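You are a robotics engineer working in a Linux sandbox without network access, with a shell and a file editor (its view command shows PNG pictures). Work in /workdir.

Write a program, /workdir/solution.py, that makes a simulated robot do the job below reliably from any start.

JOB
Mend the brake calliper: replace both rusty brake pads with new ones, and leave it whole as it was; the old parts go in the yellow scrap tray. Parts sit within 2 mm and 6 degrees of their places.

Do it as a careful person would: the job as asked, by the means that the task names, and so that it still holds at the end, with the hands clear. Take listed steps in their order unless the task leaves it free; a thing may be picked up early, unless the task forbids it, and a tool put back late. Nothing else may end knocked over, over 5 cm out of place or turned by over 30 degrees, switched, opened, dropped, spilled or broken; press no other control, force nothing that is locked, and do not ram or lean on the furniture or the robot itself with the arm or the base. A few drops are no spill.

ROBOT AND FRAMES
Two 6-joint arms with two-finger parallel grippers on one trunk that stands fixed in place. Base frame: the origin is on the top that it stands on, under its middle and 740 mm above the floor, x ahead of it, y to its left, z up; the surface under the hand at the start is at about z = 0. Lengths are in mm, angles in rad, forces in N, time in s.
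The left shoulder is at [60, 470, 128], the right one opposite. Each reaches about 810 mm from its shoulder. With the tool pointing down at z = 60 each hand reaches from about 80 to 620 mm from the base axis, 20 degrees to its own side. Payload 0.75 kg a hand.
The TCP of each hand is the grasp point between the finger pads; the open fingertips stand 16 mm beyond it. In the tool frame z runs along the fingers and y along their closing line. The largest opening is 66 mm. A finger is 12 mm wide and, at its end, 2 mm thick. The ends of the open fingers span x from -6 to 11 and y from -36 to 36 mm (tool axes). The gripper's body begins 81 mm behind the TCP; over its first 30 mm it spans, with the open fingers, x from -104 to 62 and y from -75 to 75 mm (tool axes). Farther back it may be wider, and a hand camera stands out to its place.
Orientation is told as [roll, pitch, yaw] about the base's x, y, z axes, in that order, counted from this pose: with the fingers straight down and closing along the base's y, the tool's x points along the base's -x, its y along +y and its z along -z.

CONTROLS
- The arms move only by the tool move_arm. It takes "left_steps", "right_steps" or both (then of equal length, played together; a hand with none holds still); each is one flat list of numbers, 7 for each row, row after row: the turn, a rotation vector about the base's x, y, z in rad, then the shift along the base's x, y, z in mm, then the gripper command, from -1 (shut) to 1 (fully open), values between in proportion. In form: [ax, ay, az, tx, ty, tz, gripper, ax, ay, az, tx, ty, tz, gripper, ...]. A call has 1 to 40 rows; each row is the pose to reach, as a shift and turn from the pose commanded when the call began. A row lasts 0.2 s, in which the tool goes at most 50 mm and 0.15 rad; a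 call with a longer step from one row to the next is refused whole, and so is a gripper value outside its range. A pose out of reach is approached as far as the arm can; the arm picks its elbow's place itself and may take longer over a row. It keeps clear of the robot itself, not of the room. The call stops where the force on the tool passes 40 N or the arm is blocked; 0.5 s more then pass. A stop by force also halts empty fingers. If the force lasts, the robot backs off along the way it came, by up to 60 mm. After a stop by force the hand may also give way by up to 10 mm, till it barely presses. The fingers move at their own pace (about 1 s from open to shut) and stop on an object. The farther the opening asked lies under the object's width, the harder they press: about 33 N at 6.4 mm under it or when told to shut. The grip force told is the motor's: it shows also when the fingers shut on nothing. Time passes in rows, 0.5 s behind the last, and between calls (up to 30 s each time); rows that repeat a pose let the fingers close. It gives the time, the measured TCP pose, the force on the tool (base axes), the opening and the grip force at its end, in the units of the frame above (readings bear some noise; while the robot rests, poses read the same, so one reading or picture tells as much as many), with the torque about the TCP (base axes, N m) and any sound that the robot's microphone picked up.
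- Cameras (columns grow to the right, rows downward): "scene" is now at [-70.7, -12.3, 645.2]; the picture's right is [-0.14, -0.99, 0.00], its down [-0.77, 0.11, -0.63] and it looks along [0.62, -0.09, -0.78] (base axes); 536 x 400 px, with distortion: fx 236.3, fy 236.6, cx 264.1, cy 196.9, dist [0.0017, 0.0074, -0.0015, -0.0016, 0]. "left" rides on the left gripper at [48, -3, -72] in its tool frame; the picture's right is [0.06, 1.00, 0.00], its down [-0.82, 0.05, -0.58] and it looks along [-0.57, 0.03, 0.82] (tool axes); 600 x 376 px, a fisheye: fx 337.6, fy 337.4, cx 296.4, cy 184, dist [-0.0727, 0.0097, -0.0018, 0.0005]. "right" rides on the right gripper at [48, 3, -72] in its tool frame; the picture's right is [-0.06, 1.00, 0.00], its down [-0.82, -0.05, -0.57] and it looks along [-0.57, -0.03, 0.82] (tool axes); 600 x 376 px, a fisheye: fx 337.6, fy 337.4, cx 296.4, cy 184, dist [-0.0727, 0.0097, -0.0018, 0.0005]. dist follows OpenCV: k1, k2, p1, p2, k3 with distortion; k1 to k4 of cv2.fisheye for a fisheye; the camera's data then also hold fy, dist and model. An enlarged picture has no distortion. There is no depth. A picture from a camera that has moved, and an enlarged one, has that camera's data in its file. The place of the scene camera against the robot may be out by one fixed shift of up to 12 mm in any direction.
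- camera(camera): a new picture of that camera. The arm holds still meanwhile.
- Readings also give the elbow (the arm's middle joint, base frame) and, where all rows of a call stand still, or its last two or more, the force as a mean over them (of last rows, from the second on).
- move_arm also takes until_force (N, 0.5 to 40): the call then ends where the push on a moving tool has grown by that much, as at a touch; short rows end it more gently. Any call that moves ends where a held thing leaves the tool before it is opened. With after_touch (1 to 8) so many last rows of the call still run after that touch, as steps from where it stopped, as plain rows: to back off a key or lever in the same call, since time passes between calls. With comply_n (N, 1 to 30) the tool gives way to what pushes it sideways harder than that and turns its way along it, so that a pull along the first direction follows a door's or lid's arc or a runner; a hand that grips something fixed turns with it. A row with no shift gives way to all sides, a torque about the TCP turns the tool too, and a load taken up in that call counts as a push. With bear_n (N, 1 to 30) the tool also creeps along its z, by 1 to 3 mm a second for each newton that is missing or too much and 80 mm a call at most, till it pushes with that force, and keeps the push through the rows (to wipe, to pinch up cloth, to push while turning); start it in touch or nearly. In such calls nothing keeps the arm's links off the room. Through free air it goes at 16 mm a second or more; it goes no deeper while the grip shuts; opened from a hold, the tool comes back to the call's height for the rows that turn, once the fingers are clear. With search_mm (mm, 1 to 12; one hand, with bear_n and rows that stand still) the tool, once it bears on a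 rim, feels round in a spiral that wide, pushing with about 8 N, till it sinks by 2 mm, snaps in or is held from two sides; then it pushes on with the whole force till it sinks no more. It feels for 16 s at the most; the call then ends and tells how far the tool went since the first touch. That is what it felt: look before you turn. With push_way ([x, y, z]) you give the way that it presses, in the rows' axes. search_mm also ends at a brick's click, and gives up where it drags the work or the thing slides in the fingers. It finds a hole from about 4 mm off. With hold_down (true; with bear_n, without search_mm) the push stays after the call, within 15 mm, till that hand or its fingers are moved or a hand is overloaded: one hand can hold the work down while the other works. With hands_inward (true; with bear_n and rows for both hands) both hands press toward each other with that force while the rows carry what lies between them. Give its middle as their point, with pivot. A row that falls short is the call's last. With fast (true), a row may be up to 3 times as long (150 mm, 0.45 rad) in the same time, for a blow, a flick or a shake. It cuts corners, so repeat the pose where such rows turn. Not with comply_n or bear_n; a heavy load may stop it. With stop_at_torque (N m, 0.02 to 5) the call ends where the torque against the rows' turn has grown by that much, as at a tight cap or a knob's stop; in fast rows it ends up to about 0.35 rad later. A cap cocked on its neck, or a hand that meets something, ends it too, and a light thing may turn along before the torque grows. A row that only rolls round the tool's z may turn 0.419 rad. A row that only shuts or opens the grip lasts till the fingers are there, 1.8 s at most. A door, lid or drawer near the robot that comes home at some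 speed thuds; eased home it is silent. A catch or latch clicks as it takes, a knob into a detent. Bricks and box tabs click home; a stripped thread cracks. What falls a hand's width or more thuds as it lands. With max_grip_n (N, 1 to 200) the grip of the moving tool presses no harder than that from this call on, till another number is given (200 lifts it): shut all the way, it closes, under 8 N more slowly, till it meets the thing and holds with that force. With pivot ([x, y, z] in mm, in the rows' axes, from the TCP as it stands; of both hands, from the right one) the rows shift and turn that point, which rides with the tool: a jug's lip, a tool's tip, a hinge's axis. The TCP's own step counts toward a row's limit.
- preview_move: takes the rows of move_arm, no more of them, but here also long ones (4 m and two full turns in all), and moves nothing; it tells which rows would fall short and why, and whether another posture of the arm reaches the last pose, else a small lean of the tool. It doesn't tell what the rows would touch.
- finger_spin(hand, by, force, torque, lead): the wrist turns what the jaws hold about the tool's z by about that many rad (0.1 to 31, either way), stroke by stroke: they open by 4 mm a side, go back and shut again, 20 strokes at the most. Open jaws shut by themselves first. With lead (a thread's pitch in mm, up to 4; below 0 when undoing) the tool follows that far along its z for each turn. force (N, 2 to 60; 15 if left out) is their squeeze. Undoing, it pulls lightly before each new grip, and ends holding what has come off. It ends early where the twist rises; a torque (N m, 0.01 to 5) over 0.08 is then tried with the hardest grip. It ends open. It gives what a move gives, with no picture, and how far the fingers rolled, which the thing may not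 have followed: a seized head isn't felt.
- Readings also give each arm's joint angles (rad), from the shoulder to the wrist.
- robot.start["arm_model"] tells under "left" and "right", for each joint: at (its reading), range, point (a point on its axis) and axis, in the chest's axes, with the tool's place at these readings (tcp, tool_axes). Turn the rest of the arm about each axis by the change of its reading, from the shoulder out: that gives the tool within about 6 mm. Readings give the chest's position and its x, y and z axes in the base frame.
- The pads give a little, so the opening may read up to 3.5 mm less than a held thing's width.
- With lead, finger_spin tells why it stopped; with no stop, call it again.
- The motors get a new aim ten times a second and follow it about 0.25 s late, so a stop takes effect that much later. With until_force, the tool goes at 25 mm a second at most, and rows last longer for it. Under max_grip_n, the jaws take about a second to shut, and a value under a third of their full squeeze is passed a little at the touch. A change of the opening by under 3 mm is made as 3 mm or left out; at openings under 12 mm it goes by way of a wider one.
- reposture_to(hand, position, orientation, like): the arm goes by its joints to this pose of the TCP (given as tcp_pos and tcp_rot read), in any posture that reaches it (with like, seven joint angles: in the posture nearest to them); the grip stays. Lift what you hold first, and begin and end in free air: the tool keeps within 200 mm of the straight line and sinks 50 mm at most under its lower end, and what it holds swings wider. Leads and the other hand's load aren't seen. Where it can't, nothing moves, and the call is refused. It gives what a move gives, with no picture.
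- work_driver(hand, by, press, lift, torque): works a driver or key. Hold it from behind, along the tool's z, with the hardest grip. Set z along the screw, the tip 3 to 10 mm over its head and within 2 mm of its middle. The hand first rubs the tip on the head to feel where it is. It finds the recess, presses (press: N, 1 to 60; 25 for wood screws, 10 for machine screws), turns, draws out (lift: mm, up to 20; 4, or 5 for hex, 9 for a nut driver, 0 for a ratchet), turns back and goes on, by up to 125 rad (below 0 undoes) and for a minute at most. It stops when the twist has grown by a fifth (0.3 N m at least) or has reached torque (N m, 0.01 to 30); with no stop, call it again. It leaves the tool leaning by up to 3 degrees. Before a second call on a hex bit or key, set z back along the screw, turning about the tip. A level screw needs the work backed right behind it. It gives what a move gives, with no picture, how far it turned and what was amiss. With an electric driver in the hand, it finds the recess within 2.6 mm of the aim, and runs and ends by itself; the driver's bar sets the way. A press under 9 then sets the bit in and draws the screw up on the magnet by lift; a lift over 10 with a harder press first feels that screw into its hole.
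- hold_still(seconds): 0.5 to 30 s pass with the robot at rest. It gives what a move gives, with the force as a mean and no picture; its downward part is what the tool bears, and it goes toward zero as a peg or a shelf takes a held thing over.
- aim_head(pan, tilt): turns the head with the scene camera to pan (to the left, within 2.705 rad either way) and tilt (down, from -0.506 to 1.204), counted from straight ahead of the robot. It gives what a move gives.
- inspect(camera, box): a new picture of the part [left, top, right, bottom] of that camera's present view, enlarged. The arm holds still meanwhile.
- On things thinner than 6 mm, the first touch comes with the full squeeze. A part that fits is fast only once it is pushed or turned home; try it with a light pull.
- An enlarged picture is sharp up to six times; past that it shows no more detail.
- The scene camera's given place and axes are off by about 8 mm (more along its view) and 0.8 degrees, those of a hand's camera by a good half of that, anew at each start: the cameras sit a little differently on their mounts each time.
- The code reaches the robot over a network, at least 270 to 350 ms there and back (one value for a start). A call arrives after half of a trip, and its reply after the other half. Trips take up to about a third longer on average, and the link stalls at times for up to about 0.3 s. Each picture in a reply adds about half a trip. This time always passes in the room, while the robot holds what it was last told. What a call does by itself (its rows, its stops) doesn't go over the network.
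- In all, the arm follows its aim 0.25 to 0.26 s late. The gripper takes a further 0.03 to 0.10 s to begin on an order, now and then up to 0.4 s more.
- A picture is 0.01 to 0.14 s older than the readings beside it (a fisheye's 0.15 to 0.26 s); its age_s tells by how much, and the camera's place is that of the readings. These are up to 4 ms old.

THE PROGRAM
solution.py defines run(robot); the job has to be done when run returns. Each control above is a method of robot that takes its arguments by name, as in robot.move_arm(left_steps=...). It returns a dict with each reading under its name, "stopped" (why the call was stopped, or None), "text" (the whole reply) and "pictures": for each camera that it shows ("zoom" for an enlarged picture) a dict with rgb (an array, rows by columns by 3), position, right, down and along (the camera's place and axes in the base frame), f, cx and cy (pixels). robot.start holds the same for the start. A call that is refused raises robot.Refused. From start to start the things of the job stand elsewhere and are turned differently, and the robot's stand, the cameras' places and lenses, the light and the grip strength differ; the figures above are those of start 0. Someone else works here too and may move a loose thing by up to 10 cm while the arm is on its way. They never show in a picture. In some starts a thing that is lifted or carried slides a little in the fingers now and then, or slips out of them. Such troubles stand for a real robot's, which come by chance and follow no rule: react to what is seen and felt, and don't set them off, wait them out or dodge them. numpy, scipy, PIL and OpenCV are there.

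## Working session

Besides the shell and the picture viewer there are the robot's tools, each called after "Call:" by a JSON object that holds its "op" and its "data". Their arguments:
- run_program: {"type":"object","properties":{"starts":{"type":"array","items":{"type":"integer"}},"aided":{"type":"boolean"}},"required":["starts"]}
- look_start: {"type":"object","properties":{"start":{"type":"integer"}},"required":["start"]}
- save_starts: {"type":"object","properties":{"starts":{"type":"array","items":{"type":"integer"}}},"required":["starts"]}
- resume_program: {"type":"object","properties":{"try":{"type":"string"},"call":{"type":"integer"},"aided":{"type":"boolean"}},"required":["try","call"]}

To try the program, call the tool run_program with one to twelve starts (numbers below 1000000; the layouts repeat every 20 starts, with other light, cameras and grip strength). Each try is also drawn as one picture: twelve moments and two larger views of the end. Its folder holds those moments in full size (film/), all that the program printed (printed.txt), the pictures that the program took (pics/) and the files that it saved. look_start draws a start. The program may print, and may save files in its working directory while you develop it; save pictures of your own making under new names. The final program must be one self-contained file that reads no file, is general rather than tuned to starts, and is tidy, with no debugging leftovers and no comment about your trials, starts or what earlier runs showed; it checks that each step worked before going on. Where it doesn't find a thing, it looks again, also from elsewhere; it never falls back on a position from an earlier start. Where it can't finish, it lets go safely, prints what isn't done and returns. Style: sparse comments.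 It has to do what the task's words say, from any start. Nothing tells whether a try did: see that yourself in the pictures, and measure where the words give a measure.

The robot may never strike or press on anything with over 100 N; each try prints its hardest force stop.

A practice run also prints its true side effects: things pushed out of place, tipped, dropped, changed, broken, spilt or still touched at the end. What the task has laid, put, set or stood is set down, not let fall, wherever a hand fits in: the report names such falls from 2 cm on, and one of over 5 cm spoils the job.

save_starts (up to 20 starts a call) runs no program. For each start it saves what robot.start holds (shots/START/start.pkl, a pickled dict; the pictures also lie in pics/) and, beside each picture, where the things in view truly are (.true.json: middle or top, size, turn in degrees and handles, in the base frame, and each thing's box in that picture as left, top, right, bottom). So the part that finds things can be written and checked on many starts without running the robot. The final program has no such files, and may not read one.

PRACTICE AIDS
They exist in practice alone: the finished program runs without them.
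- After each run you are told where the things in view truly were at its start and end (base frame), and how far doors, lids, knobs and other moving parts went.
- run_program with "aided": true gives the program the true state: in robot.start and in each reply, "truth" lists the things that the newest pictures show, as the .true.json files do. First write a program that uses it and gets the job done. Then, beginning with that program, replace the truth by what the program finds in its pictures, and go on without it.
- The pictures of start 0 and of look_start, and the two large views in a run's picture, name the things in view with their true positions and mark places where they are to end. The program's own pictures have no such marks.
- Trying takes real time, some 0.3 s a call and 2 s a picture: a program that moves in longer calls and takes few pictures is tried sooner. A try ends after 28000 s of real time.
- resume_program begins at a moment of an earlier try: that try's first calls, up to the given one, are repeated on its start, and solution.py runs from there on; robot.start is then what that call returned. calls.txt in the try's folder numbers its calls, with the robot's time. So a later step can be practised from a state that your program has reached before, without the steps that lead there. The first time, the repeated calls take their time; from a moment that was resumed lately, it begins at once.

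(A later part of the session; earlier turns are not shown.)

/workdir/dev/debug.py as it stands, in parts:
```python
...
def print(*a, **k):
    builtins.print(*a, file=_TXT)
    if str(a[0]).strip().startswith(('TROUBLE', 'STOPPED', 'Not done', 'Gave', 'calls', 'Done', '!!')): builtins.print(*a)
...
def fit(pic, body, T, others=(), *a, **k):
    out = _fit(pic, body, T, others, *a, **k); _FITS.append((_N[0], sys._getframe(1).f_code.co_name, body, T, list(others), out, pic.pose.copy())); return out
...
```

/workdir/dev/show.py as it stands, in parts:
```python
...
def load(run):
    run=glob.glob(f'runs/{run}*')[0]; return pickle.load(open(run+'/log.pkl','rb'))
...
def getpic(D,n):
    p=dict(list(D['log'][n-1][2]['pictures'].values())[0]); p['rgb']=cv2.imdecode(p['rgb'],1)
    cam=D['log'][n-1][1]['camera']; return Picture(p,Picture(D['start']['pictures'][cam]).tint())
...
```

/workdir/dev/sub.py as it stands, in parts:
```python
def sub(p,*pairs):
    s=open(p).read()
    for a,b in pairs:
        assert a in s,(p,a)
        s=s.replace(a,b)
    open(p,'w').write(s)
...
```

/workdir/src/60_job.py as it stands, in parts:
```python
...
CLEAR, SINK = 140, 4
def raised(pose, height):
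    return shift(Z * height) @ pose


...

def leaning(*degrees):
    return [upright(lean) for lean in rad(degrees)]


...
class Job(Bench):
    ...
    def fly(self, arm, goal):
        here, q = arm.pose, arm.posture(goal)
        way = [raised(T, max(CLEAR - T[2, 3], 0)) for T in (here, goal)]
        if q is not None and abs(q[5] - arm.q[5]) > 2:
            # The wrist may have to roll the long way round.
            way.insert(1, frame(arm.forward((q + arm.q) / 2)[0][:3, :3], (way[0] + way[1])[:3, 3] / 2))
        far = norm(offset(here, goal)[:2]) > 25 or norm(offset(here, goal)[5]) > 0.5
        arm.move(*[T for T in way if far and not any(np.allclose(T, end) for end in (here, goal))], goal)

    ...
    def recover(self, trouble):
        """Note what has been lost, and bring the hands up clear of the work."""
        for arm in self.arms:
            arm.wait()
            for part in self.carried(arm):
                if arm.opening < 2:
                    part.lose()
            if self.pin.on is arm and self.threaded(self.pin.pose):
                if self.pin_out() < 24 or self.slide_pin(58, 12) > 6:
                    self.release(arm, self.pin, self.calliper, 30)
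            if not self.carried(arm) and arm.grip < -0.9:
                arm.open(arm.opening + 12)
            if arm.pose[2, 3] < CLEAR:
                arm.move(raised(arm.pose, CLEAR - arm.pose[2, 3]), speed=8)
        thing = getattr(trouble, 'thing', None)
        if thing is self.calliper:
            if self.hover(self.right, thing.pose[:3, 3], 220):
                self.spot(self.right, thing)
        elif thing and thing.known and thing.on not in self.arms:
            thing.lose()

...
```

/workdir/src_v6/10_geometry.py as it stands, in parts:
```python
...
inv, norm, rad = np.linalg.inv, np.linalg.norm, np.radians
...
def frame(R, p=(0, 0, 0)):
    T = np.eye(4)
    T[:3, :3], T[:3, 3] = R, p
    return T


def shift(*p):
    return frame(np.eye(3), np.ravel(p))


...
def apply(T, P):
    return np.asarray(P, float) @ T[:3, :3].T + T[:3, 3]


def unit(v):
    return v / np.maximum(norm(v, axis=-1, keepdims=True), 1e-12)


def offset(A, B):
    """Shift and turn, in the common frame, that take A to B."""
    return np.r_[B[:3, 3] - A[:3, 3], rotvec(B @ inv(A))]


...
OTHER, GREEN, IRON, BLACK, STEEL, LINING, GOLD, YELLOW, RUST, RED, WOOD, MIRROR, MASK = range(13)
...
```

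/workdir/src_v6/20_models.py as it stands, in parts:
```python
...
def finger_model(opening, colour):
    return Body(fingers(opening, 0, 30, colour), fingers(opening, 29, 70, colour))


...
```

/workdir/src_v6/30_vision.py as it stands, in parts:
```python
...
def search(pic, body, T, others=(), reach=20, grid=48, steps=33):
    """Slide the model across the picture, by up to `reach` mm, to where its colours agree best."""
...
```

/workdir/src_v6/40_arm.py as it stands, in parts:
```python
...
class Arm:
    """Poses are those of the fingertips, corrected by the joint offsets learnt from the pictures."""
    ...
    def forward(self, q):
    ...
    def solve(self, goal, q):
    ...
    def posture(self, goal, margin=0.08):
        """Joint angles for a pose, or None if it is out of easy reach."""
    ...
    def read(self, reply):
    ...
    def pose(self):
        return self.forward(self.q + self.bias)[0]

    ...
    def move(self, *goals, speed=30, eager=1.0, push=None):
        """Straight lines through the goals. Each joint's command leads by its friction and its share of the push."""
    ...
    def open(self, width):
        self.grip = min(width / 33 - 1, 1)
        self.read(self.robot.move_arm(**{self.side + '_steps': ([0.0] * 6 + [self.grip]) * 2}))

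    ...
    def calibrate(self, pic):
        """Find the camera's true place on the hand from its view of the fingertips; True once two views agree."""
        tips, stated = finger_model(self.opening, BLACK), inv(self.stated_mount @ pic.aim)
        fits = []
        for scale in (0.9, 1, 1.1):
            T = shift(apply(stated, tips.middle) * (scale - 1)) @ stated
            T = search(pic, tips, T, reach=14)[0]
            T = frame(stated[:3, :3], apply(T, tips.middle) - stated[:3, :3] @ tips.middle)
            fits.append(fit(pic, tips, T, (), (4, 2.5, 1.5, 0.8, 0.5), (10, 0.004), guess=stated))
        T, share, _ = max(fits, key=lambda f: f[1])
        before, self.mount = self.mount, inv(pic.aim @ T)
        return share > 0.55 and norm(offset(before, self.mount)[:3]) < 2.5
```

```bash
cd /workdir && head -90 runs/033_start176/log.txt | cut -c1-180
```

```text
 0 calibrate False 0.85 0.85 0.85 [-1.  -2.4 -2.2] [-0.1  0.   0.1]
 0 calibrate False 0.85 0.85 0.85 0.46 0.90 0.90 [  2.5   0.3 -16.6] [-0.  -0.1  0.2]
 2 calibrate True 0.88 0.88 0.88 [-1.  -2.8 -2.4] [ 0.  -0.1 -0.1]
 4 calibrate False 0.44 0.50 0.50 [ 0.5 -1.6 -6.5] [ 0.   0.  -0.1]
 6 calibrate False 0.45 0.46 0.71 [  2.9  -0.1 -16.6] [ 0.1 -0.3  0.2]
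 8 calibrate False 0.44 0.52 0.52 [ 1.  -1.9 -6.4] [ 0.  -0.1 -0.2]
 10 spot scrap tray True [111.6 149.7   0. ] [ 0.   0.  -0.5] [0.85, 0.12, 0.83, 0.12]
 12 spot calliper True [134.  -68.4  -0. ] [0.  0.  0.3] [0.71, 0.1, 0.58, 0.11]
 14 spot pad stand True [ 171.2 -296.5   -0. ] [ 0.   0.  32.7] [0.85, 0.08, 0.83, 0.09]
 16 spot pin rest True [  65.  -254.3   -0. ] [ 0.   0.  -0.1] [0.8, 0.26, 0.66, 0.21]
!! belief shift rest 16 57 68 -6
== remove_pin 16
 18 r calliper True 0.11 0.72 tip [-13.8 -32.2 131. ] F [0.7 0.9 3.2] w 24.8
   19 pad pin 0.81 0.83 0.90 at [ -0.  -22.7  81. ] [ 0.   0.8 -0. ]
 21 r calliper True 0.75 tip [ -0.5 -34.7 120.9] F [-1.8 -7.4 -2. ] w 24.8
   22 pad pin 0.84 0.81 0.93 at [ -0. -23.  81.] [ 0.   0.7 -0. ]
 28 r calliper True 0.68 tip [ -0.8 -33.8  97.6] F [-0.2 -0.8 -5.4] w 24.8
   29 pad pin 0.80 0.81 0.97 at [ -0.  -22.6  81. ] [-0.   0.3 -0. ]
 31 r calliper True 0.67 tip [ -0.4 -33.   77.2] F [-1.1  2.   2.8] w 24.8
   32 pad pin 0.84 0.80 0.84 at [  0.  -22.3  81. ] [-0.   0.1 -0. ]
   TROUBLE 33 the pad pin was not gripped 
== recover 33
== remove_pin 37
 39 r calliper True 0.76 tip [ -0.7 -31.7 128.5] F [0.4 1.7 2.5] w 25.5
   40 pad pin 0.85 0.80 0.93 at [ -0.  -22.8  81. ] [-0.   0.7  0. ]
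 42 r calliper True 0.67 tip [  0.2 -33.5  99.6] F [0.  1.3 3.6] w 25.5
   43 pad pin 0.79 0.81 0.96 at [  0.  -22.4  81. ] [ 0.   0.2 -0. ]
 45 r calliper True 0.68 tip [  0.  -32.7  76.5] F [-0.2  1.   2.9] w 25.5
   46 pad pin 0.82 0.80 0.83 at [  0.  -22.3  81. ] [ 0.   0.2 -0. ]
   TROUBLE 47 the pad pin was not gripped 
== recover 47
== remove_pin 51
 53 r calliper True 0.76 tip [  0.7 -30.8 130.1] F [0.4 1.1 1.8] w 25.2
   54 pad pin 0.82 0.80 0.92 at [  0.  -22.7  81. ] [0.  0.6 0. ]
 56 r calliper True 0.69 tip [  0.2 -33.1  99.7] F [-0.8  1.5  2.7] w 25.2
   57 pad pin 0.80 0.81 0.96 at [  0.  -22.4  81. ] [-0.   0.3 -0. ]
 61 r calliper True 0.69 tip [  0.1 -32.4  75.8] F [-1.9 -2.1  3.2] w 25.5
   62 pad pin 0.83 0.80 0.84 at [  0.  -22.2  81. ] [ 0.   0.2 -0. ]
   TROUBLE 63 the pad pin was not gripped 
== recover 63
== remove_pin 67
 69 r calliper True 0.76 tip [ -0.1 -32.  130.2] F [0.2 0.3 2.6] w 24.8
   70 pad pin 0.82 0.81 0.92 at [  0.  -22.6  81. ] [0.  0.5 0. ]
 74 r calliper True 0.68 tip [  1.5 -33.7  97.6] F [-1.2 -5.3 -0.7] w 24.8
   75 pad pin 0.90 0.80 0.97 at [  0.  -22.4  81. ] [-0.   0.2 -0. ]
 78 r calliper True 0.65 tip [  0.1 -32.9  75.8] F [ 0.1 -1.2  1.3] w 24.8
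   79 pad pin 0.83 0.81 0.83 at [  0.  -22.2  81. ] [-0.   0.1  0. ]
   TROUBLE 80 the pad pin was not gripped 
== recover 80
== remove_pin 84
 86 r calliper True 0.78 tip [  1.5 -32.1 129.2] F [-0.7  1.3  2.4] w 24.5
   87 pad pin 0.81 0.80 0.92 at [ -0.  -22.6  81. ] [-0.   0.3 -0. ]
 89 r calliper True 0.68 tip [  1.4 -32.9  98.4] F [ 0.1 -0.5  1.9] w 24.5
   90 pad pin 0.80 0.81 0.80 at [ -0.  -22.3  81. ] [0.  0.3 0. ]
 93 r calliper True 0.65 tip [ -0.3 -32.7  76.7] F [0.8 1.5 2.8] w 24.5
   94 pad pin 0.82 0.81 0.82 at [ -0.  -22.3  81. ] [ 0.   0.2 -0. ]
   TROUBLE 95 the pad pin was not gripped 
== recover 95
== remove_pin 99
 101 r calliper True 0.77 tip [  2.3 -31.2 131.2] F [-0.3  0.9  2.5] w 25.2
   102 pad pin 0.90 0.81 0.94 at [  0.  -22.7  81. ] [-0.   0.8  0. ]
 106 r calliper True 0.66 tip [ -0.8 -33.6  97.2] F [-0.7 -6.  -0.2] w 25.2
   107 pad pin 0.80 0.80 0.97 at [  0.  -22.4  81. ] [ 0.   0.4 -0. ]
 112 r calliper True 0.66 tip [ -0.1 -33.1  75.4] F [ 0.   1.2 -3.3] w 25.2
   113 pad pin 0.95 0.94 0.98 at [  0.  -23.3  81. ] [-0.   0.1 -0. ]
   TROUBLE 114 the pad pin was not gripped 
== recover 114
== remove_pin 118
 120 r calliper True 0.78 tip [  1.  -32.2 129. ] F [1.5 0.9 1.9] w 25.2
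   121 pad pin 0.82 0.80 0.93 at [  0.  -22.7  81. ] [-0.   0.6 -0. ]
 125 r calliper True 0.68 tip [ -0.8 -32.8  97.1] F [ 0.6 -2.  -2. ] w 25.2
   126 pad pin 0.80 0.80 0.97 at [  0.  -22.4  81. ] [-0.   0.3 -0. ]
 128 r calliper True 0.66 tip [  0.2 -33.   77. ] F [-0.6  1.   2.3] w 25.2
   129 pad pin 0.82 0.81 0.83 at [ -0.  -22.2  81. ] [-0.   0.2  0. ]
   TROUBLE 130 the pad pin was not gripped 
== recover 130
== remove_pin 134
 136 r calliper True 0.77 tip [  1.  -32.2 129.9] F [-1.3  0.5  2.3] w 24.8
   137 pad pin 0.83 0.82 0.93 at [  0.  -22.8  81. ] [0.  0.5 0. ]
 140 r calliper True 0.69 tip [  1.1 -33.4  97.7] F [ 0.2 -2.4  1.1] w 24.8
   141 pad pin 0.80 0.82 0.96 at [ -0.  -22.4  81. ] [-0.   0.3 -0. ]
 149 r calliper True 0.67 tip [  0.  -33.3  76. ] F [ 0.9  1.1 -4.1] w 24.8
   150 pad pin 0.83 0.80 0.83 at [  0.  -22.3  81. ] [-0.   0.2 -0. ]
   TROUBLE 151 the pad pin was not gripped 
   TROUBLE 151 the pad pin was not gripped 
Gave up: the pad pin was not gripped
== withdraw 151
   STOPPED 153 move_arm stopped in row 5 (right hand): the held thing left the tool; the commanded pose is now the measured one
   TROUBLE 153 stopped in row 5 (right hand): the held thing left the tool; the commanded pose is now the measured one 
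== recover 153
```

```bash
cd /workdir && awk '/forced drop new pad/{f=1} f' runs/033_start177/log.txt | cut -c1-180 | head -120
```

```text
!! forced drop new pad 220 -0.06 [ 310.2 -196.1  139. ]
   TROUBLE 220 the held thing left the tool 
== recover 220
== fit_pad 224
 226 r pad stand True 0.46 0.45 tip [-16.2 -12.8 152.2] F [5.2 4.6 0.7] w 65.8
 228 r pad stand True 0.55 0.37 tip [-16.  -61.6 154. ] F [6.  4.4 1.5] w 65.8
 228 make_out right new pad [ 331.7 -239.7    0. ] True [ 323.3 -223.1   23. ] [ -11.8   45.7 -145.8] None [0.74, 0.75]
 228 make_out right new pad [ 311.4 -198.2    0. ] True [ 323.3 -223.1   23. ] [ -11.8   45.7 -145.8] None [0.74, 0.75]
== pick_up 228
   stray grasp 20 [ 335.2 -245.    51.6] [-11.8  -2.7  28.1] room 3.2
 230 r pad stand True 0.58 0.61 tip [  0.3 -26.7 102.9] F [1.4 0.8 2.2] w 29.8
   231 new pad 0.78 at [ 323.3 -223.2   23.1] [ -12.    45.8 -145.8]
 237 r pad stand True 0.52 0.53 tip [  3.2 -27.5  72.9] F [ 1.4  0.2 -3.2] w 29.8
   238 new pad 0.77 at [ 323.6 -223.1   23.4] [ -11.7   45.7 -145.8]
 243 r pad stand True 0.57 0.57 tip [  4.  -27.7  61.1] F [-2.1 -3.2 -2.4] w 29.8
   244 new pad 0.86 at [ 323.5 -223.2   23.6] [ -11.9   45.5 -145.8]
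     245 push [-0. -0. -0.] went [-0.   0.6 -2.3] err [0.5 0.4 0.7] F [0.3 0.5 2.6] w 29.8
     246 push [-0.  -0.  -0.5] went [-0.9 -0.7 -3. ] err [-0.2 -0.1 -0. ] F [0.2 2.2 1.9] w 29.8
     247 push [-0.  -0.  -0.5] went [ 0.3  0.6 -2.9] err [-0.   0.4  0.1] F [-3.4 -3.5  0.2] w 29.8
     248 push [0. 0. 0.] went [-0.  -0.1 -0.1] err [-0.  -0.1 -0.1] F [-3.2 -3.8  0.6] w 29.8
   250 new pad 0.77 at [ 1.9 -2.3 24.3] [  -2.    52.9 -167.8] in hand [  0.3  30.3 -22.6] [   0.1   71.8 -165. ]
     252 push [0. 0. 0.] went [ 1.2 -0.4 10. ] err [ 1.2 -0.4  0. ] F [ 0.   0.3 -4.8] w 19.5
     253 push [0. 0. 0.] went [-0.8  0.2  9.3] err [ 0.9 -0.4 -0.7] F [ 0.4  0.3 -5.5] w 19.5
     254 push [0.  0.  0.6] went [0.9 0.  9.5] err [ 1.9 -0.5 -0.5] F [ 0.5 -1.5 -5. ] w 19.5
     255 push [0.  0.  0.9] went [-0.5  0.  10.5] err [ 1.9 -0.5  0.5] F [ 0.9  0.  -5. ] w 19.5
     256 push [0.  0.  0.5] went [-1.4  0.9 10. ] err [0.8 0.4 0. ] F [ 0.4  0.2 -4.6] w 19.5
     257 push [0.  0.  0.5] went [0.8 0.1 9.2] err [ 1.3  0.7 -0.8] F [-0.4  1.  -4.4] w 19.5
     258 push [0. 0. 0.] went [0.5 0.4 0.5] err [0.5 0.4 0.5] F [-1.2 -0.5 -3.5] w 19.5
   259 new pad 0.71 at [  5.9 -29.5  90.5] [  -1.1   53.1 -167.1] in hand [  0.9  30.  -22.9] [   0.7   71.9 -164.7]
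== straighten 259
 261 r calliper True 0.70 tip [  0.2 -74.8  92.3] F [0.  0.9 2.4] w 19.5
   261 new pad 0.82 at [  1.5 -41.2  74.4] [   1.9   84.6 -158.5] in hand [  1.1  30.4 -22.9] [   1.    71.9 -164.8]
 270 r calliper True 0.65 tip [ -0.2 -67.7  43.4] F [ 1.5  2.2 -2.1] w 19.5
   270 new pad 0.74 at [  0.2 -33.3  28.1] [  0.4 -88.8 156.2] in hand [  0.3  31.4 -21. ] [  0.4 -75.  163.5]
 277 r calliper True 0.65 tip [ -0.9 -65.8  41.1] F [-1.5 -0.2  0. ] w 19.5
   277 new pad 0.62 at [ -0.6 -31.5  26.2] [  -0.2   89.6 -156. ] in hand [  0.3  31.1 -20.7] [  -0.2   75.4 -163.3]
 280 r calliper True 0.73 tip [ -2.2 -38.  121.5] F [ 0.   1.4 -4.8] w 19.5
   280 new pad 0.33 0.71 at [ -2.2 -34.5  83.6] [  -1.    12.  -179.4] in hand [  0.4  -2.5 -37.9] [   0.    -2.1 -179.5]
 282 r calliper True 0.68 tip [ -0.5  11.6 140. ] F [-2.6 -6.7 -1.3] w 19.5
   282 new pad 0.82 at [ -0.2  10.1 102. ] [ -0.4   0.  180. ] in hand [  0.3  -2.2 -37.9] [   0.2   -1.8 -179.6]
 289 r calliper True 0.66 tip [ -0.9  11.7 108.3] F [ 3.5  6.3 -2.5] w 19.5
   289 new pad 0.80 at [-0.4 11.5 70.1] [ -0.1  -2.4 179.9] in hand [  0.6  -1.  -38.2] [   0.3    0.7 -179.6]
 298 r calliper True 0.67 tip [  0.1  12.  108.8] F [ 7.9 16.6  1.7] w 19.5
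   298 new pad 0.70 at [ 0.3 10.9 70.4] [ -0.5  -0.9 179.9] in hand [  0.2  -1.  -38.4] [   0.4    1.1 -179.7]
     299 push [-0. -0. -0.] went [0.1 0.9 5.7] err [ 0.2  0.7 10.7] F [-3.3 -6.9  0.2] w 19.5
     300 push [-0.  -0.  -8.6] went [ -1.6  -2.6 -12.3] err [-1.3 -1.6 -7.3] F [ -6.7 -13.1  -2.9] w 19.5
     301 push [-0.  -0.  -2.7] went [ 0.   0.9 -7.7] err [-1.8 -1.5 -2.7] F [ 7.9 16.7  1.3] w 19.5
     302 push [-0.  -0.  -0.5] went [ 1.   0.1 -4.4] err [-1.3 -1.8  0.6] F [ 8.5 16.8  1.4] w 19.5
     303 push [-0. -0. -1.] went [ 0.1  1.  -3.9] err [-1.3 -1.2  1.1] F [3.  6.5 0.7] w 19.5
     304 push [-0.  -0.  -1.9] went [-0.1 -0.5 -7.8] err [-1.5 -1.6 -2.8] F [ 7.8 14.6  4.4] w 19.5
     305 push [-0. -0. -0.] went [-0.4  0.9 -0.4] err [-2.  -0.8  4.6] F [ 5.  11.9  7. ] w 19.5
     306 push [-0.  -0.  -3.7] went [0. 0. 0.] err [-2.3 -0.6  5. ] F [-1.  -0.8  2.2] w 19.5
     307 push [0. 0. 0.] went [ 0.  -0.1  0.1] err [ 0.  -0.1  0.1] F [ 7.3 15.4  3.1] w 19.5
 308 r calliper True 0.63 tip [-0.5 12.4 78.1] F [ 7.3 15.4  3.1] w 19.5
   308 new pad 0.81 at [-0.2 11.1 39.9] [ -0.2  -0.  179.8] in hand [  0.4  -1.2 -38.1] [ -0.5  -0.3 180. ]
 311 r calliper True 0.63 tip [ -0.8  12.2 117.2] F [ -6.8 -13.5  -3.3] w 31.5
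   311 new pad 0.63 at [-0.1 10.9 40.3] [ -0.1  -3.2 179.8]
!! belief shift stand 311 56 40 -5
== fit_pad 311
   TROUBLE 311 the right hand cannot reach [298.  39. 140.] 0.63 0.63
== recover 311
   TROUBLE 313 the right hand cannot reach [298.  39. 140.] 
== recover 313
   TROUBLE 315 the right hand cannot reach [298.  39. 140.] 
== recover 315
   TROUBLE 317 the right hand cannot reach [298.  39. 140.] 
== recover 317
   TROUBLE 319 the right hand cannot reach [298.  39. 140.] 
== recover 319
   TROUBLE 321 the right hand cannot reach [298.  39. 140.] 
== recover 321
   TROUBLE 323 the right hand cannot reach [298.  39. 140.] 
== recover 323
   TROUBLE 325 the right hand cannot reach [298.  39. 140.] 
   TROUBLE 325 the right hand cannot reach [298.  39. 140.] 
Gave up: the right hand cannot reach [298.  39. 140.]
== withdraw 325
   TROUBLE 326 the right hand cannot reach [298.  39. 140.] 
== recover 326
   TROUBLE 328 the right hand cannot reach [298.  39. 140.] 
== recover 328
   TROUBLE 330 the right hand cannot reach [298.  39. 140.] 
== recover 330
   TROUBLE 332 the right hand cannot reach [298.  39. 140.] 
== recover 332
   TROUBLE 334 the right hand cannot reach [298.  39. 140.] 
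== recover 334
   TROUBLE 336 the right hand cannot reach [298.  39. 140.] 
== recover 336
   TROUBLE 338 the right hand cannot reach [298.  39. 140.] 
== recover 338
   TROUBLE 340 the right hand cannot reach [298.  39. 140.] 
   TROUBLE 340 the right hand cannot reach [298.  39. 140.] 
Gave up: the right hand cannot reach [298.  39. 140.]
Not done: new pads into the calliper, pin back home
calls 340 pictures 94
```

```bash
cd /workdir && cat dev/show.py dev/log.py; python3 - <<'E'
import pickle
d=pickle.load(open('runs/033_start176/log.pkl','rb'))
for n,(name,k,r) in enumerate(d['log'],1):
    if n in (29,30,31,32,33,34,35,36,37,46,47,48,62,63,80,95,114,130,151): print(n,name,r.get('right_grip_width'),r.get('right_grip_force'),r.get('heard'), r['time'])
E
```

```text
"""show.py run cols scale call[,call...]  (suffix r = raw)"""
from S import *
def load(run):
    run=glob.glob(f'runs/{run}*')[0]; return pickle.load(open(run+'/log.pkl','rb'))
def B(d): b=Body.__new__(Body); b.__dict__.update(d); return b
np.set_printoptions(legacy="1.25")
def getpic(D,n):
    p=dict(list(D['log'][n-1][2]['pictures'].values())[0]); p['rgb']=cv2.imdecode(p['rgb'],1)
    cam=D['log'][n-1][1]['camera']; return Picture(p,Picture(D['start']['pictures'][cam]).tint())
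if __name__=='__main__':
    D=load(sys.argv[1]); ims=[]
    for a in sys.argv[4].split(','):
        n=int(a.rstrip('r')); pic=getpic(D,n); im=(255*(pic.rgb/255.)**0.8).astype(np.uint8)
        fs=[f for f in D['fits'] if f[0]==n]; best={}
        for f in fs:
            k=(f[1],id(f[2]),round(f[3][0,3]/12) if f[1]=='measure' else 0)
            if k not in best or f[5][1]>best[k][5][1]: best[k]=f
        if not a.endswith('r'):
          for k,f in enumerate(best.values()):
            T=f[5][0];P=outline(B(f[2]),T,[(B(o),U) for o,U in f[4]],600)[0]
            for u,v in pic.project(apply(T,P)): cv2.circle(im,(int(u*8),int(v*8)),6,[(0,255,255),(255,0,255),(0,255,0),(255,255,0)][k%4],-1,cv2.LINE_AA,3)
        s=float(sys.argv[3]); im=cv2.resize(im,None,fx=s,fy=s,interpolation=cv2.INTER_AREA); cv2.putText(im,a,(3,14),0,0.5,(255,255,255)); ims.append(im)
    tile(ims,int(sys.argv[2]))
"""log.py run a b: moves and readings"""
import sys,pickle,glob,numpy as np
np.set_printoptions(linewidth=200,suppress=True,precision=1)
D=pickle.load(open(glob.glob(f'runs/{sys.argv[1]}*')[0]+'/log.pkl','rb'))
for n in range(int(sys.argv[2]),int(sys.argv[3])+1):
    name,k,r=D['log'][n-1]
    if name=='move_arm':
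        s='left' if 'left_steps' in k else 'right'
        rows=np.reshape(k[s+'_steps'],(-1,7))
        print(n,s[0],len(rows),'cmd',rows[-1,3:6],np.degrees(rows[-1,:3]),round(rows[-1,6],2),'tcp',r[s+'_tcp_pos'],'F',r[s+'_wrist_force'],'M',r[s+'_moment'],'w',r[s+'_grip_width'],'t',r['time'],r.get('heard',''),r['stopped'] or '')
    else: print(n,name,{a:b for a,b in k.items()},r.get('heard',''))Traceback (most recent call last):
  File "<stdin>", line 4, in <module>
KeyError: 'time'
```

```bash
cd /workdir && python3 - <<'E'
import pickle,glob
d=pickle.load(open('runs/033_start176/log.pkl','rb'))
for n,(name,k,r) in enumerate(d['log'],1):
    if n in (28,30,33,34,35,36,37,47,48,63,80,95,114,130,151): print(n,name,r.get('right_grip_width'),r.get('right_grip_force'),r.get('heard'), r.get('time'))
print(d['start']['right_grip_width'])
E
python3 dev/show.py 033_start176 3 0.7 4,6,8,31,32,46
grep -h -A1 -E "^ [0-9]+ r calliper True .* w 1[0-9]\.[0-9]$" runs/03[12]*/log.txt | grep -oE "w [0-9.]+$" | sort | uniq -c
```

```text
28 inspect None None None None
30 move_arm 24.8 0.0 None 43.9
33 move_arm 20.6 33.6 None 46.8
34 hold_still 20.6 33.3 None 48.6
35 hold_still 20.6 33.0 None 50.5
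36 move_arm 32.5 0.0 None 52.0
37 move_arm 32.5 0.0 None 54.6
47 move_arm 21.3 32.4 None 65.5
48 hold_still 21.3 33.2 None 67.4
63 move_arm 21.7 32.8 None 87.1
80 move_arm 21.7 33.2 None 109.4
95 move_arm 21.0 32.7 None 128.7
114 move_arm 21.0 32.7 None 152.9
130 move_arm 21.0 33.5 None 173.7
151 move_arm 21.3 32.4 None 200.0
66.1
     29 w 10.8
     18 w 10.9
      8 w 11.0
      3 w 12.0
      4 w 12.1
     17 w 12.2
      5 w 12.3
     11 w 12.4
     21 w 12.5
     13 w 19.4
     43 w 19.5
     45 w 19.6
     24 w 19.7
```

View /tmp/m.png

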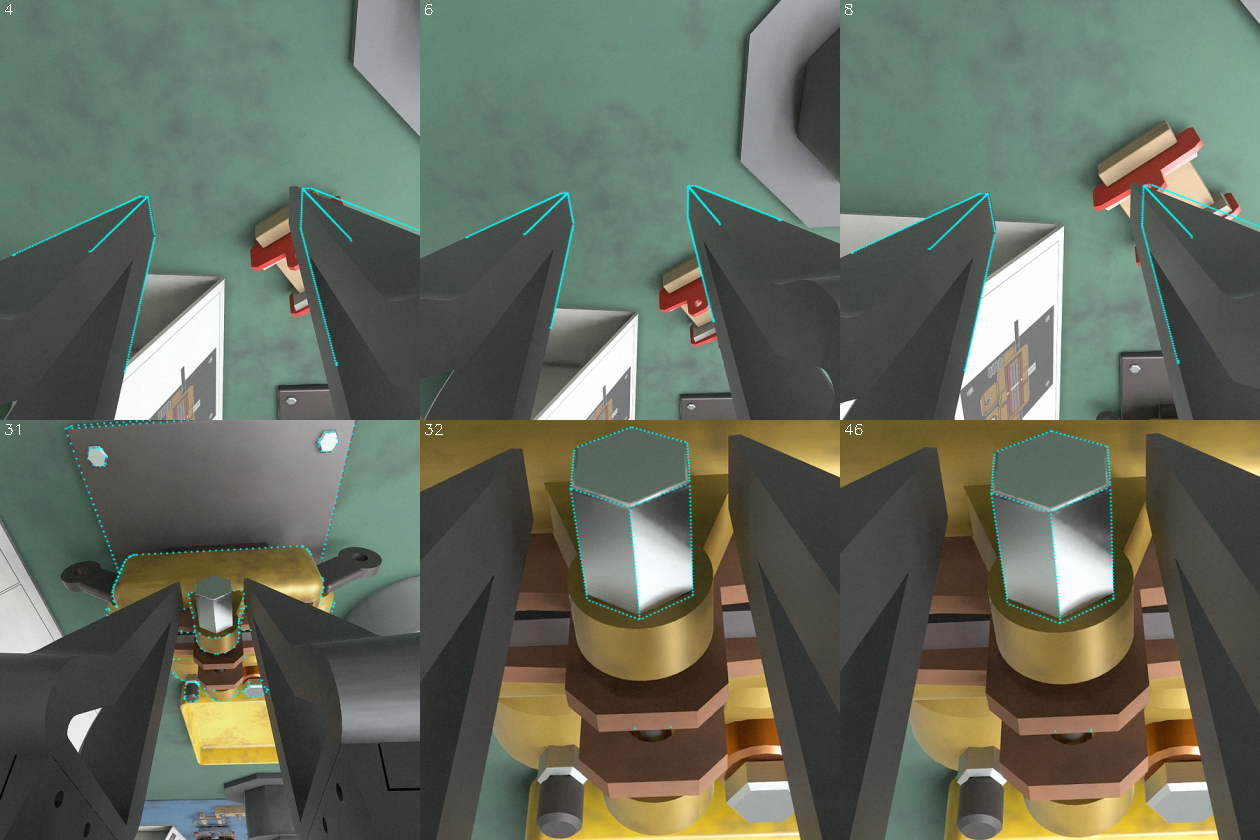

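```bash
cd /workdir && cat dev/S.py; python3 - <<'E'
import pickle,glob,re,numpy as np
d=pickle.load(open('runs/033_start177/log.pkl','rb'))
for n,(name,k,r) in enumerate(d['log'],1):
    if n>=279 and n<316 and 'right_joint angles' in r: print(n,name,r['right_joint angles'],r['right_tcp_pos'],r['right_tcp_rot'],r['right_wrist_force'])
print(d['start']['arm_model']['right']['range'])
z=[]
for f in sorted(glob.glob('runs/*/log.txt')):
    L=[l for l in open(f) if 'calibrate' in l]
    if len(L)>4: print(f, len(L))
    for l in L:
        m=re.search(r'calibrate True .*?\[(.*?)\]',l)
        if m: z.append([float(x) for x in m.group(1).split()])
z=np.array(z); print(len(z),z.mean(0),z.std(0),z.min(0),z.max(0))
E
ls shots | wc -l
```

```text
import glob,pickle,json,sys,time
for _f in sorted(glob.glob('/workdir/src/*.py')): exec(compile(open(_f).read(),_f,'exec'))
np.set_printoptions(linewidth=200,suppress=True,precision=2)
def loadpic(run,n,kind='zoom'):
    j=json.load(open(f'runs/{run}/pics/{n:03d}_{kind}.json'))
    p={k:(np.array(v,float) if isinstance(v,list) else v) for k,v in j.items()}
    p['rgb']=cv2.imread(f'runs/{run}/pics/{n:03d}_{kind}.png')[...,::-1].copy()
    return p
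def draw(pic,scene,scale=1,bodies=None,gamma=1):
    im=cv2.resize((255*(pic.rgb/255.)**gamma).astype(np.uint8),None,fx=scale,fy=scale,interpolation=cv2.INTER_CUBIC)
    for k,(b,T) in enumerate(scene):
        if bodies is not None and k not in bodies: continue
        P=outline(b,T,scene[:k]+scene[k+1:],2500)[0]
        for u,v in (pic.project(apply(T,P))+0.5)*scale-0.5:
            if 0<=u<im.shape[1]-1 and 0<=v<im.shape[0]-1: im[int(round(v)),int(round(u))]=[(0,255,255),(255,0,255),(255,255,0),(0,255,0)][k%4]
    return im
def tile(ims,cols,out='/tmp/m.png'):
    h=max(i.shape[0] for i in ims);w=max(i.shape[1] for i in ims)
    W=np.zeros((h*((len(ims)+cols-1)//cols),w*cols,3),np.uint8)
    for k,i in enumerate(ims): W[(k//cols)*h:(k//cols)*h+i.shape[0],(k%cols)*w:(k%cols)*w+i.shape[1]]=i
    cv2.imwrite(out,W[...,::-1])
def tcp(r,h): return frame(Rotation.from_euler('xyz',r[h+'_tcp_rot']).as_matrix()@np.diag([-1.,1,-1]),r[h+'_tcp_pos'])
279 move_arm [1.051, 0.478, 0.0, 1.185, 0.133, 1.349, -0.483] [293.8, -9.7, 142.8] [0.059, -0.177, 1.506] [0.0, 1.4, -4.8]
281 move_arm [1.121, 0.937, 0.0, 0.283, 0.054, 1.899, -0.393] [296.1, 41.4, 161.0] [0.038, -0.04, 1.529] [-2.6, -6.7, -1.3]
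283 move_arm [1.121, 0.85, 0.0, 0.607, 0.056, 1.677, -0.394] [295.6, 42.8, 116.4] [0.047, -0.03, 1.52] [8.1, 18.3, 1.8]
284 move_arm [1.121, 0.848, 0.0, 0.546, 0.059, 1.733, -0.396] [294.8, 41.4, 135.4] [0.047, -0.036, 1.524] [-3.2, -6.7, -4.5]
285 move_arm [1.119, 0.848, 0.0, 0.565, 0.059, 1.712, -0.396] [295.6, 42.1, 129.1] [0.049, -0.036, 1.522] [5.3, 14.5, 2.4]
286 move_arm [1.119, 0.848, 0.0, 0.569, 0.054, 1.709, -0.396] [296.8, 42.2, 128.1] [0.044, -0.037, 1.522] [5.2, 12.1, 0.2]
287 move_arm [1.119, 0.843, 0.0, 0.581, 0.056, 1.695, -0.394] [296.7, 43.0, 127.5] [0.042, -0.042, 1.519] [8.6, 16.7, 2.0]
288 move_arm [1.119, 0.84, 0.0, 0.581, 0.058, 1.702, -0.394] [295.7, 41.7, 129.2] [0.045, -0.04, 1.518] [3.5, 6.3, -2.5]
290 move_arm [1.121, 0.881, 0.0, 0.48, 0.051, 1.775, -0.393] [296.3, 42.0, 135.8] [0.044, -0.024, 1.524] [-6.2, -13.7, -4.6]
291 move_arm [1.122, 0.892, 0.0, 0.464, 0.047, 1.782, -0.393] [296.4, 42.8, 134.5] [0.042, -0.021, 1.525] [-2.0, -3.6, -0.6]
292 move_arm [1.122, 0.894, 0.0, 0.468, 0.047, 1.782, -0.393] [296.3, 42.5, 132.4] [0.042, -0.017, 1.524] [1.1, 1.3, 1.5]
293 move_arm [1.122, 0.901, 0.0, 0.473, 0.047, 1.784, -0.393] [296.0, 41.7, 127.0] [0.047, -0.003, 1.523] [-6.1, -11.5, -4.5]
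294 move_arm [1.122, 0.902, 0.0, 0.49, 0.047, 1.765, -0.393] [296.2, 42.7, 120.5] [0.049, -0.001, 1.523] [7.9, 15.7, 0.9]
295 move_arm [1.122, 0.902, 0.0, 0.475, 0.047, 1.78, -0.393] [296.2, 42.0, 125.9] [0.047, -0.005, 1.523] [6.8, 13.4, -0.7]
296 move_arm [1.122, 0.901, 0.0, 0.468, 0.045, 1.787, -0.393] [295.8, 41.3, 128.7] [0.047, -0.005, 1.523] [-0.7, -1.7, -3.8]
297 move_arm [1.122, 0.88, 0.0, 0.506, 0.047, 1.756, -0.393] [296.6, 42.4, 129.4] [0.042, -0.019, 1.523] [7.9, 16.6, 1.7]
299 move_arm [1.122, 0.883, 0.0, 0.478, 0.047, 1.772, -0.396] [296.6, 43.1, 135.1] [0.038, -0.026, 1.527] [-3.3, -6.9, 0.2]
300 move_arm [1.122, 0.918, 0.0, 0.456, 0.049, 1.799, -0.396] [295.4, 41.1, 122.7] [0.056, 0.009, 1.529] [-6.7, -13.1, -2.9]
301 move_arm [1.122, 0.897, 0.0, 0.52, 0.049, 1.747, -0.396] [295.3, 42.0, 115.0] [0.052, 0.002, 1.525] [7.9, 16.7, 1.3]
302 move_arm [1.122, 0.88, 0.0, 0.569, 0.047, 1.709, -0.398] [296.2, 42.0, 110.6] [0.049, -0.006, 1.526] [8.5, 16.8, 1.4]
303 move_arm [1.122, 0.878, 0.0, 0.585, 0.047, 1.691, -0.398] [296.3, 43.0, 106.7] [0.047, -0.007, 1.523] [3.0, 6.5, 0.7]
304 move_arm [1.122, 0.873, 0.0, 0.623, 0.047, 1.662, -0.398] [296.2, 42.6, 98.9] [0.049, -0.005, 1.524] [7.8, 14.6, 4.4]
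305 move_arm [1.122, 0.867, 0.0, 0.632, 0.051, 1.651, -0.398] [295.8, 43.4, 98.6] [0.051, -0.012, 1.524] [5.0, 11.9, 7.0]
306 move_arm [1.122, 0.862, 0.0, 0.641, 0.051, 1.644, -0.398] [295.8, 43.4, 98.6] [0.049, -0.014, 1.524] [-1.0, -0.8, 2.2]
307 move_arm [1.122, 0.855, 0.0, 0.653, 0.051, 1.635, -0.398] [295.8, 43.2, 98.7] [0.047, -0.018, 1.522] [7.3, 15.4, 3.1]
309 move_arm [1.122, 0.855, 0.0, 0.642, 0.051, 1.653, -0.398] [294.9, 41.6, 102.0] [0.051, -0.012, 1.524] [-3.8, -6.8, -3.5]
310 move_arm [1.122, 0.867, 0.0, 0.503, 0.051, 1.759, -0.398] [295.8, 42.4, 137.8] [0.04, -0.033, 1.527] [-6.8, -13.5, -3.3]
312 hold_still [1.122, 0.867, 0.0, 0.501, 0.051, 1.761, -0.398] [295.8, 42.4, 137.8] [0.042, -0.033, 1.527] [-6.3, -13.1, -3.3]
313 hold_still [1.122, 0.867, 0.0, 0.501, 0.051, 1.761, -0.398] [295.8, 42.4, 137.8] [0.042, -0.033, 1.527] [-6.4, -14.3, -3.0]
314 hold_still [1.122, 0.867, 0.0, 0.501, 0.051, 1.761, -0.398] [295.8, 42.4, 137.8] [0.042, -0.033, 1.527] [-6.8, -13.5, -3.3]
315 hold_still [1.122, 0.867, 0.0, 0.501, 0.051, 1.761, -0.398] [295.8, 42.4, 137.8] [0.04, -0.033, 1.527] [-6.3, -14.4, -3.4]
[[-3.05433, 3.05433], [-1.81514, 1.22173], [0.0, 0.0], [0.03491, 3.10669], [-3.05433, 3.05433], [-1.8326, 2.19911], [-3.05433, 3.05433]]
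runs/033_start176/log.txt 6
240 [ 0.40583333  0.48958333 -0.215     ] [2.75222019 2.82815013 5.79522289] [ -4.9  -7.8 -15.7] [ 9.5  9.1 14.8]
20
```

```bash
cd /workdir && cat > dev/cal2.py <<'E'
"""For each logged run: best finger fit of each calibration picture, by start scale."""
import sys; sys.path.insert(0,'dev')
from show import *
runs=sorted(glob.glob('runs/02[6-9]*/log.pkl')+glob.glob('runs/03*/log.pkl'))[int(sys.argv[1])::2]
class R: pass
SC=np.arange(0.7,1.31,0.05)
out=[]
for f in runs:
    D=pickle.load(open(f,'rb')); r=R(); r.start=D['start']
    for side in ('left','right'):
        Arm.calibrate=lambda s,p:None
        arm=Arm(r,side); pics=[(arm.lens,arm.opening)]
        for n,(name,k,rep) in enumerate(D['log'][:8],1):
            if name=='move_arm': arm.read(rep)
            if name=='inspect' and k['camera']==side:
                pic=getpic(D,n); pic.aim=inv(arm.forward(arm.q)[0]@arm.stated_mount)@pic.pose; pics.append((pic,arm.opening))
        for k,(pic,opening) in enumerate(pics):
            tips,stated=finger_model(opening,BLACK),inv(arm.stated_mount@pic.aim); res=[]
            t=time.time()
            for scale in SC:
                T=shift(apply(stated,tips.middle)*(scale-1))@stated
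                T=search(pic,tips,T,reach=14)[0]
                T=frame(stated[:3,:3],apply(T,tips.middle)-stated[:3,:3]@tips.middle)
                T,share,_=fit(pic,tips,T,(),(4,2.5,1.5,0.8,0.5),(10,0.004),guess=stated)
                res.append([share,*(inv(arm.stated_mount)@inv(pic.aim@T))[:3,3]])
            res=np.array(res); out.append((f,side,k,res)); b=res[res[:,0].argmax()]
            print(f[5:-8],side,k,b,'ok from',''.join('#' if norm(x[1:]-b[1:])<1.5 else '.' for x in res),'rival',max([x[0] for x in res if norm(x[1:]-b[1:])>=2.5],default=0).__round__(2),round(time.time()-t,1),flush=True)
pickle.dump(out,open(f'/tmp/cal{sys.argv[1]}.pkl','wb'))
E
(OMP_NUM_THREADS=1 python3 dev/cal2.py 0 > /tmp/c0.txt 2>&1 &  OMP_NUM_THREADS=1 python3 dev/cal2.py 1 > /tmp/c1.txt 2>&1; wait); cat /tmp/c0.txt /tmp/c1.txt | sort > /tmp/c.txt; wc -l /tmp/c.txt; grep -E "start176" /tmp/c.txt; head -40 /tmp/c.txt
```

```text
290 /tmp/c.txt
033_start176 left 0 [ 0.85 -1.01 -2.38 -2.23] ok from .#.########## rival 0.58 1.5
033_start176 left 1 [ 0.87 -0.99 -2.79 -2.37] ok from ....######### rival 0.47 1.4
033_start176 right 0 [  0.9    2.51   0.26 -16.58] ok from ......####### rival 0.46 1.4
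033_start176 right 1 [  0.76   2.24   0.43 -16.49] ok from .......#..### rival 0.51 1.5
033_start176 right 2 [  0.71   2.93  -0.06 -16.55] ok from .......###### rival 0.46 1.6
033_start176 right 3 [  0.9    2.54   0.03 -16.19] ok from .........#### rival 0.52 1.4
  grow = 1 + 0.5 * np.sum(xy * xy, -1, keepdims=True) if self.data.get('model') == 'fisheye' else 1
  grow = 1 + 0.5 * np.sum(xy * xy, -1, keepdims=True) if self.data.get('model') == 'fisheye' else 1
  return v / np.maximum(norm(v, axis=-1, keepdims=True), 1e-12)
  return v / np.maximum(norm(v, axis=-1, keepdims=True), 1e-12)
  s = (x.conj() * x).real
  s = (x.conj() * x).real
  xy = xy / r * np.arctan(r) * np.polyval(np.r_[self.data['dist'][::-1], 1], np.arctan(r) ** 2)
  xy = xy / r * np.arctan(r) * np.polyval(np.r_[self.data['dist'][::-1], 1], np.arctan(r) ** 2)
numpy/linalg/_linalg.py:2828: RuntimeWarning: overflow encountered in multiply
numpy/linalg/_linalg.py:2828: RuntimeWarning: overflow encountered in multiply
/workdir/src/10_geometry.py:42: RuntimeWarning: invalid value encountered in divide
/workdir/src/10_geometry.py:42: RuntimeWarning: invalid value encountered in divide
/workdir/src/30_vision.py:43: RuntimeWarning: invalid value encountered in divide
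/workdir/src/30_vision.py:43: RuntimeWarning: invalid value encountered in divide
/workdir/src/30_vision.py:54: RuntimeWarning: overflow encountered in multiply
/workdir/src/30_vision.py:54: RuntimeWarning: overflow encountered in multiply
026_start60 left 0 [ 0.97  3.16 -3.22  4.48] ok from .###########. rival 0.46 1.5
026_start60 left 1 [ 0.84  2.36 -2.38  4.51] ok from ...########## rival 0.57 1.6
026_start60 right 0 [ 0.97 -2.45  1.34  1.18] ok from .############ rival 0.44 1.5
026_start60 right 1 [ 0.72 -2.14  1.72  0.85] ok from ....######### rival 0.47 1.5
026_start62 left 0 [ 0.95 -0.53  1.05  1.49] ok from .############ rival 0.44 1.4
026_start62 left 1 [ 0.76 -0.34  1.36  2.4 ] ok from ...########## rival 0.52 1.6
026_start62 right 0 [ 0.96  2.92 -0.72  4.94] ok from ############# rival 0 1.4
026_start62 right 1 [ 0.72  3.23 -0.12  5.01] ok from ..########### rival 0.45 1.5
026_start63 left 0 [ 0.84 -0.39 -1.92  2.67] ok from ...########## rival 0.58 1.4
026_start63 left 1 [ 0.84  0.51 -1.9   2.51] ok from ...########## rival 0.56 1.4
026_start63 right 0 [ 0.95  3.55  3.76 -5.73] ok from ...########## rival 0.47 1.4
026_start63 right 1 [ 0.85  3.3   4.09 -5.03] ok from .....######## rival 0.56 1.6
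026_start65 left 0 [ 0.84 -2.21 -2.12 -5.87] ok from .....######## rival 0.57 1.3
026_start65 left 1 [ 0.98 -1.21 -1.58 -6.64] ok from .....######## rival 0.59 1.3
026_start65 right 0 [ 0.89  1.9   2.81 -4.96] ok from ...########## rival 0.48 1.5
026_start65 right 1 [ 0.8   1.97  2.54 -5.12] ok from ....######### rival 0.54 1.4
026_start67 left 0 [0.95 0.36 3.3  5.86] ok from .############ rival 0.4 1.4
026_start67 left 1 [0.71 0.1  4.07 5.33] ok from ...########## rival 0.45 1.4
026_start67 right 0 [ 0.93 -3.77  0.9   6.06] ok from #######...... rival 0.55 1.4
026_start67 right 1 [ 0.8  -3.3   1.    5.95] ok from ...########## rival 0.52 1.4
026_start69 left 0 [ 0.96  2.35 -2.06  5.69] ok from ###########.# rival 0.49 1.5
026_start69 left 1 [ 0.96  2.77 -2.28  5.19] ok from ..########### rival 0.6 1.4
026_start69 right 0 [ 0.91 -3.87  3.61  0.8 ] ok from .############ rival 0.49 1.4
026_start69 right 1 [ 0.85 -4.05  3.46  0.76] ok from ....######### rival 0.58 1.5
```

```bash
cd /workdir && python3 - <<'E'
import pickle,numpy as np,collections
np.set_printoptions(linewidth=200,suppress=True,precision=2)
out=pickle.load(open('/tmp/cal0.pkl','rb'))+pickle.load(open('/tmp/cal1.pkl','rb'))
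G=collections.defaultdict(list)
for f,s,k,res in out: G[f,s].append(res)
m=[];ok=[];dev=[];zs=[]
for key,L in G.items():
    B=np.array([r[r[:,0].argmax()] for r in L]); dev.append((np.linalg.norm(B[:,1:]-B[0,1:],axis=1).max(),key))
    for r,b in zip(L,B):
        d=np.linalg.norm(r[:,1:]-b[1:],axis=1); ok.append(d<1.5); zs.append(b[3])
        m.append((b[0]-max(r[d>=2.5,0],default=0),b[0],key))
ok=np.array(ok);zs=np.array(zs)
print(np.arange(0.7,1.31,0.05)); print(ok.mean(0)); print('z<-8',ok[zs<-8].mean(0),(zs<-8).sum()); print('z>8',ok[zs>8].mean(0),(zs>8).sum())
print(*sorted(m)[:6],sep='\n'); print(*sorted(dev)[-6:],sep='\n'); print(sorted(x[1] for x in m)[:10])
E
```

```text
[0.7  0.75 0.8  0.85 0.9  0.95 1.   1.05 1.1  1.15 1.2  1.25 1.3 ]
[0.09 0.28 0.44 0.68 0.82 0.94 0.97 0.97 0.95 0.95 0.93 0.9  0.9 ]
z<-8 [0.   0.   0.   0.07 0.27 0.4  0.53 0.93 0.87 0.93 1.   1.   1.  ] 15
z>8 [0.45 0.86 1.   1.   1.   1.   0.91 0.95 0.77 0.77 0.68 0.55 0.59] 22
(np.float64(0.13164372059855312), np.float64(0.7009132420091324), ('runs/026_start76/log.pkl', 'right'))
(np.float64(0.1328445882379936), np.float64(0.7031963470319634), ('runs/031_start156/log.pkl', 'right'))
(np.float64(0.13831114570574965), np.float64(0.7061503416856492), ('runs/028_start102/log.pkl', 'right'))
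(np.float64(0.14217823155995968), np.float64(0.7107061503416856), ('runs/027_start67/log.pkl', 'left'))
(np.float64(0.15504514711436124), np.float64(0.7214611872146118), ('runs/028_start107/log.pkl', 'right'))
(np.float64(0.1632133269085152), np.float64(0.726027397260274), ('runs/033_start169/log.pkl', 'right'))
(np.float64(1.3027738772440847), ('runs/033_start169/log.pkl', 'right'))
(np.float64(1.360337442635994), ('runs/031_start131/log.pkl', 'left'))
(np.float64(1.3782161782252325), ('runs/026_start65/log.pkl', 'left'))
(np.float64(1.4655265634063994), ('runs/029_start129/log.pkl', 'right'))
(np.float64(1.6074986064960868), ('runs/026_start78/log.pkl', 'left'))
(np.float64(1.6752373346049174), ('runs/031_start143/log.pkl', 'left'))
[np.float64(0.6947608200455581), np.float64(0.7009132420091324), np.float64(0.7031963470319634), np.float64(0.7038724373576309), np.float64(0.7061503416856492), np.float64(0.7090909090909091), np.float64(0.7107061503416856), np.float64(0.7107061503416856), np.float64(0.7123287671232876), np.float64(0.7146118721461188)]
```

```bash
cd /workdir && python3 - <<'E'
import sys; sys.path.insert(0,'dev')
from sub import *
sub('src/40_arm.py',
("for scale in (0.9, 1, 1.1):", "for scale in np.linspace(0.85, 1.35, 11):"),
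("""        before, self.mount = self.mount, inv(pic.aim @ T)
        return share > 0.55 and norm(offset(before, self.mount)[:3]) < 2.5
""","""        if share < 0.64:
            return False
        before, self.mount = self.mount, inv(pic.aim @ T)
        return norm(offset(before, self.mount)[:3]) < 2.5
"""))
sub('src/60_job.py',
("""def leaning(*degrees):""",
'''def aloft(arm, pose):
    """The pose at travelling height, drawn in towards the shoulder where the arm is too short for it."""
    top, inward = raised(pose, max(CLEAR - pose[2, 3], 0)), unit((arm.points[1] - pose[:3, 3]) * (1, 1, 0))
    options = (shift(inward * distance) @ top for distance in range(0, 50, 5))
    return next((T for T in options if arm.posture(T, 0) is not None), top)


def leaning(*degrees):'''),
("way = [raised(T, max(CLEAR - T[2, 3], 0)) for T in (here, goal)]", "way = [aloft(arm, T) for T in (here, goal)]"),
("arm.move(raised(arm.pose, CLEAR - arm.pose[2, 3]), speed=8)", "arm.move(aloft(arm, arm.pose), speed=8)"))
E
cat > /tmp/t.py <<'E'
import sys; sys.path.insert(0,'dev')
from show import *
D=load('033_start177')
class R: pass
r=R(); r.start=D['start']; arm=Arm(r,'right'); arm.read(D['log'][309][2])
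for b in (np.zeros(6),np.array([0,0.02,-0.03,0,0,0])):
    arm.bias=b; T=aloft(arm,arm.pose); print(arm.pose[:3,3],T[:3,3],arm.posture(T,0),arm.solve(T,arm.q+arm.bias))
E
python3 /tmp/t.py; python3 dev/build.py "{'shift':1,'fit_pad':(1,),'scrap':(1,),'fit_pin':(1,),'seed':7}"
```

```text
[295.03  39.46 121.71] [292.94  34.92 140.  ] [ 1.12  0.86  0.45  0.05  1.82 -0.39] [ 1.12  0.86  0.45  0.05  1.82 -0.39]
[296.95  43.46 119.27] [292.77  34.38 140.  ] [ 1.12  0.83  0.51  0.05  1.78 -0.4 ] [ 1.12  0.83  0.51  0.05  1.78 -0.4 ]
1582 lines
```

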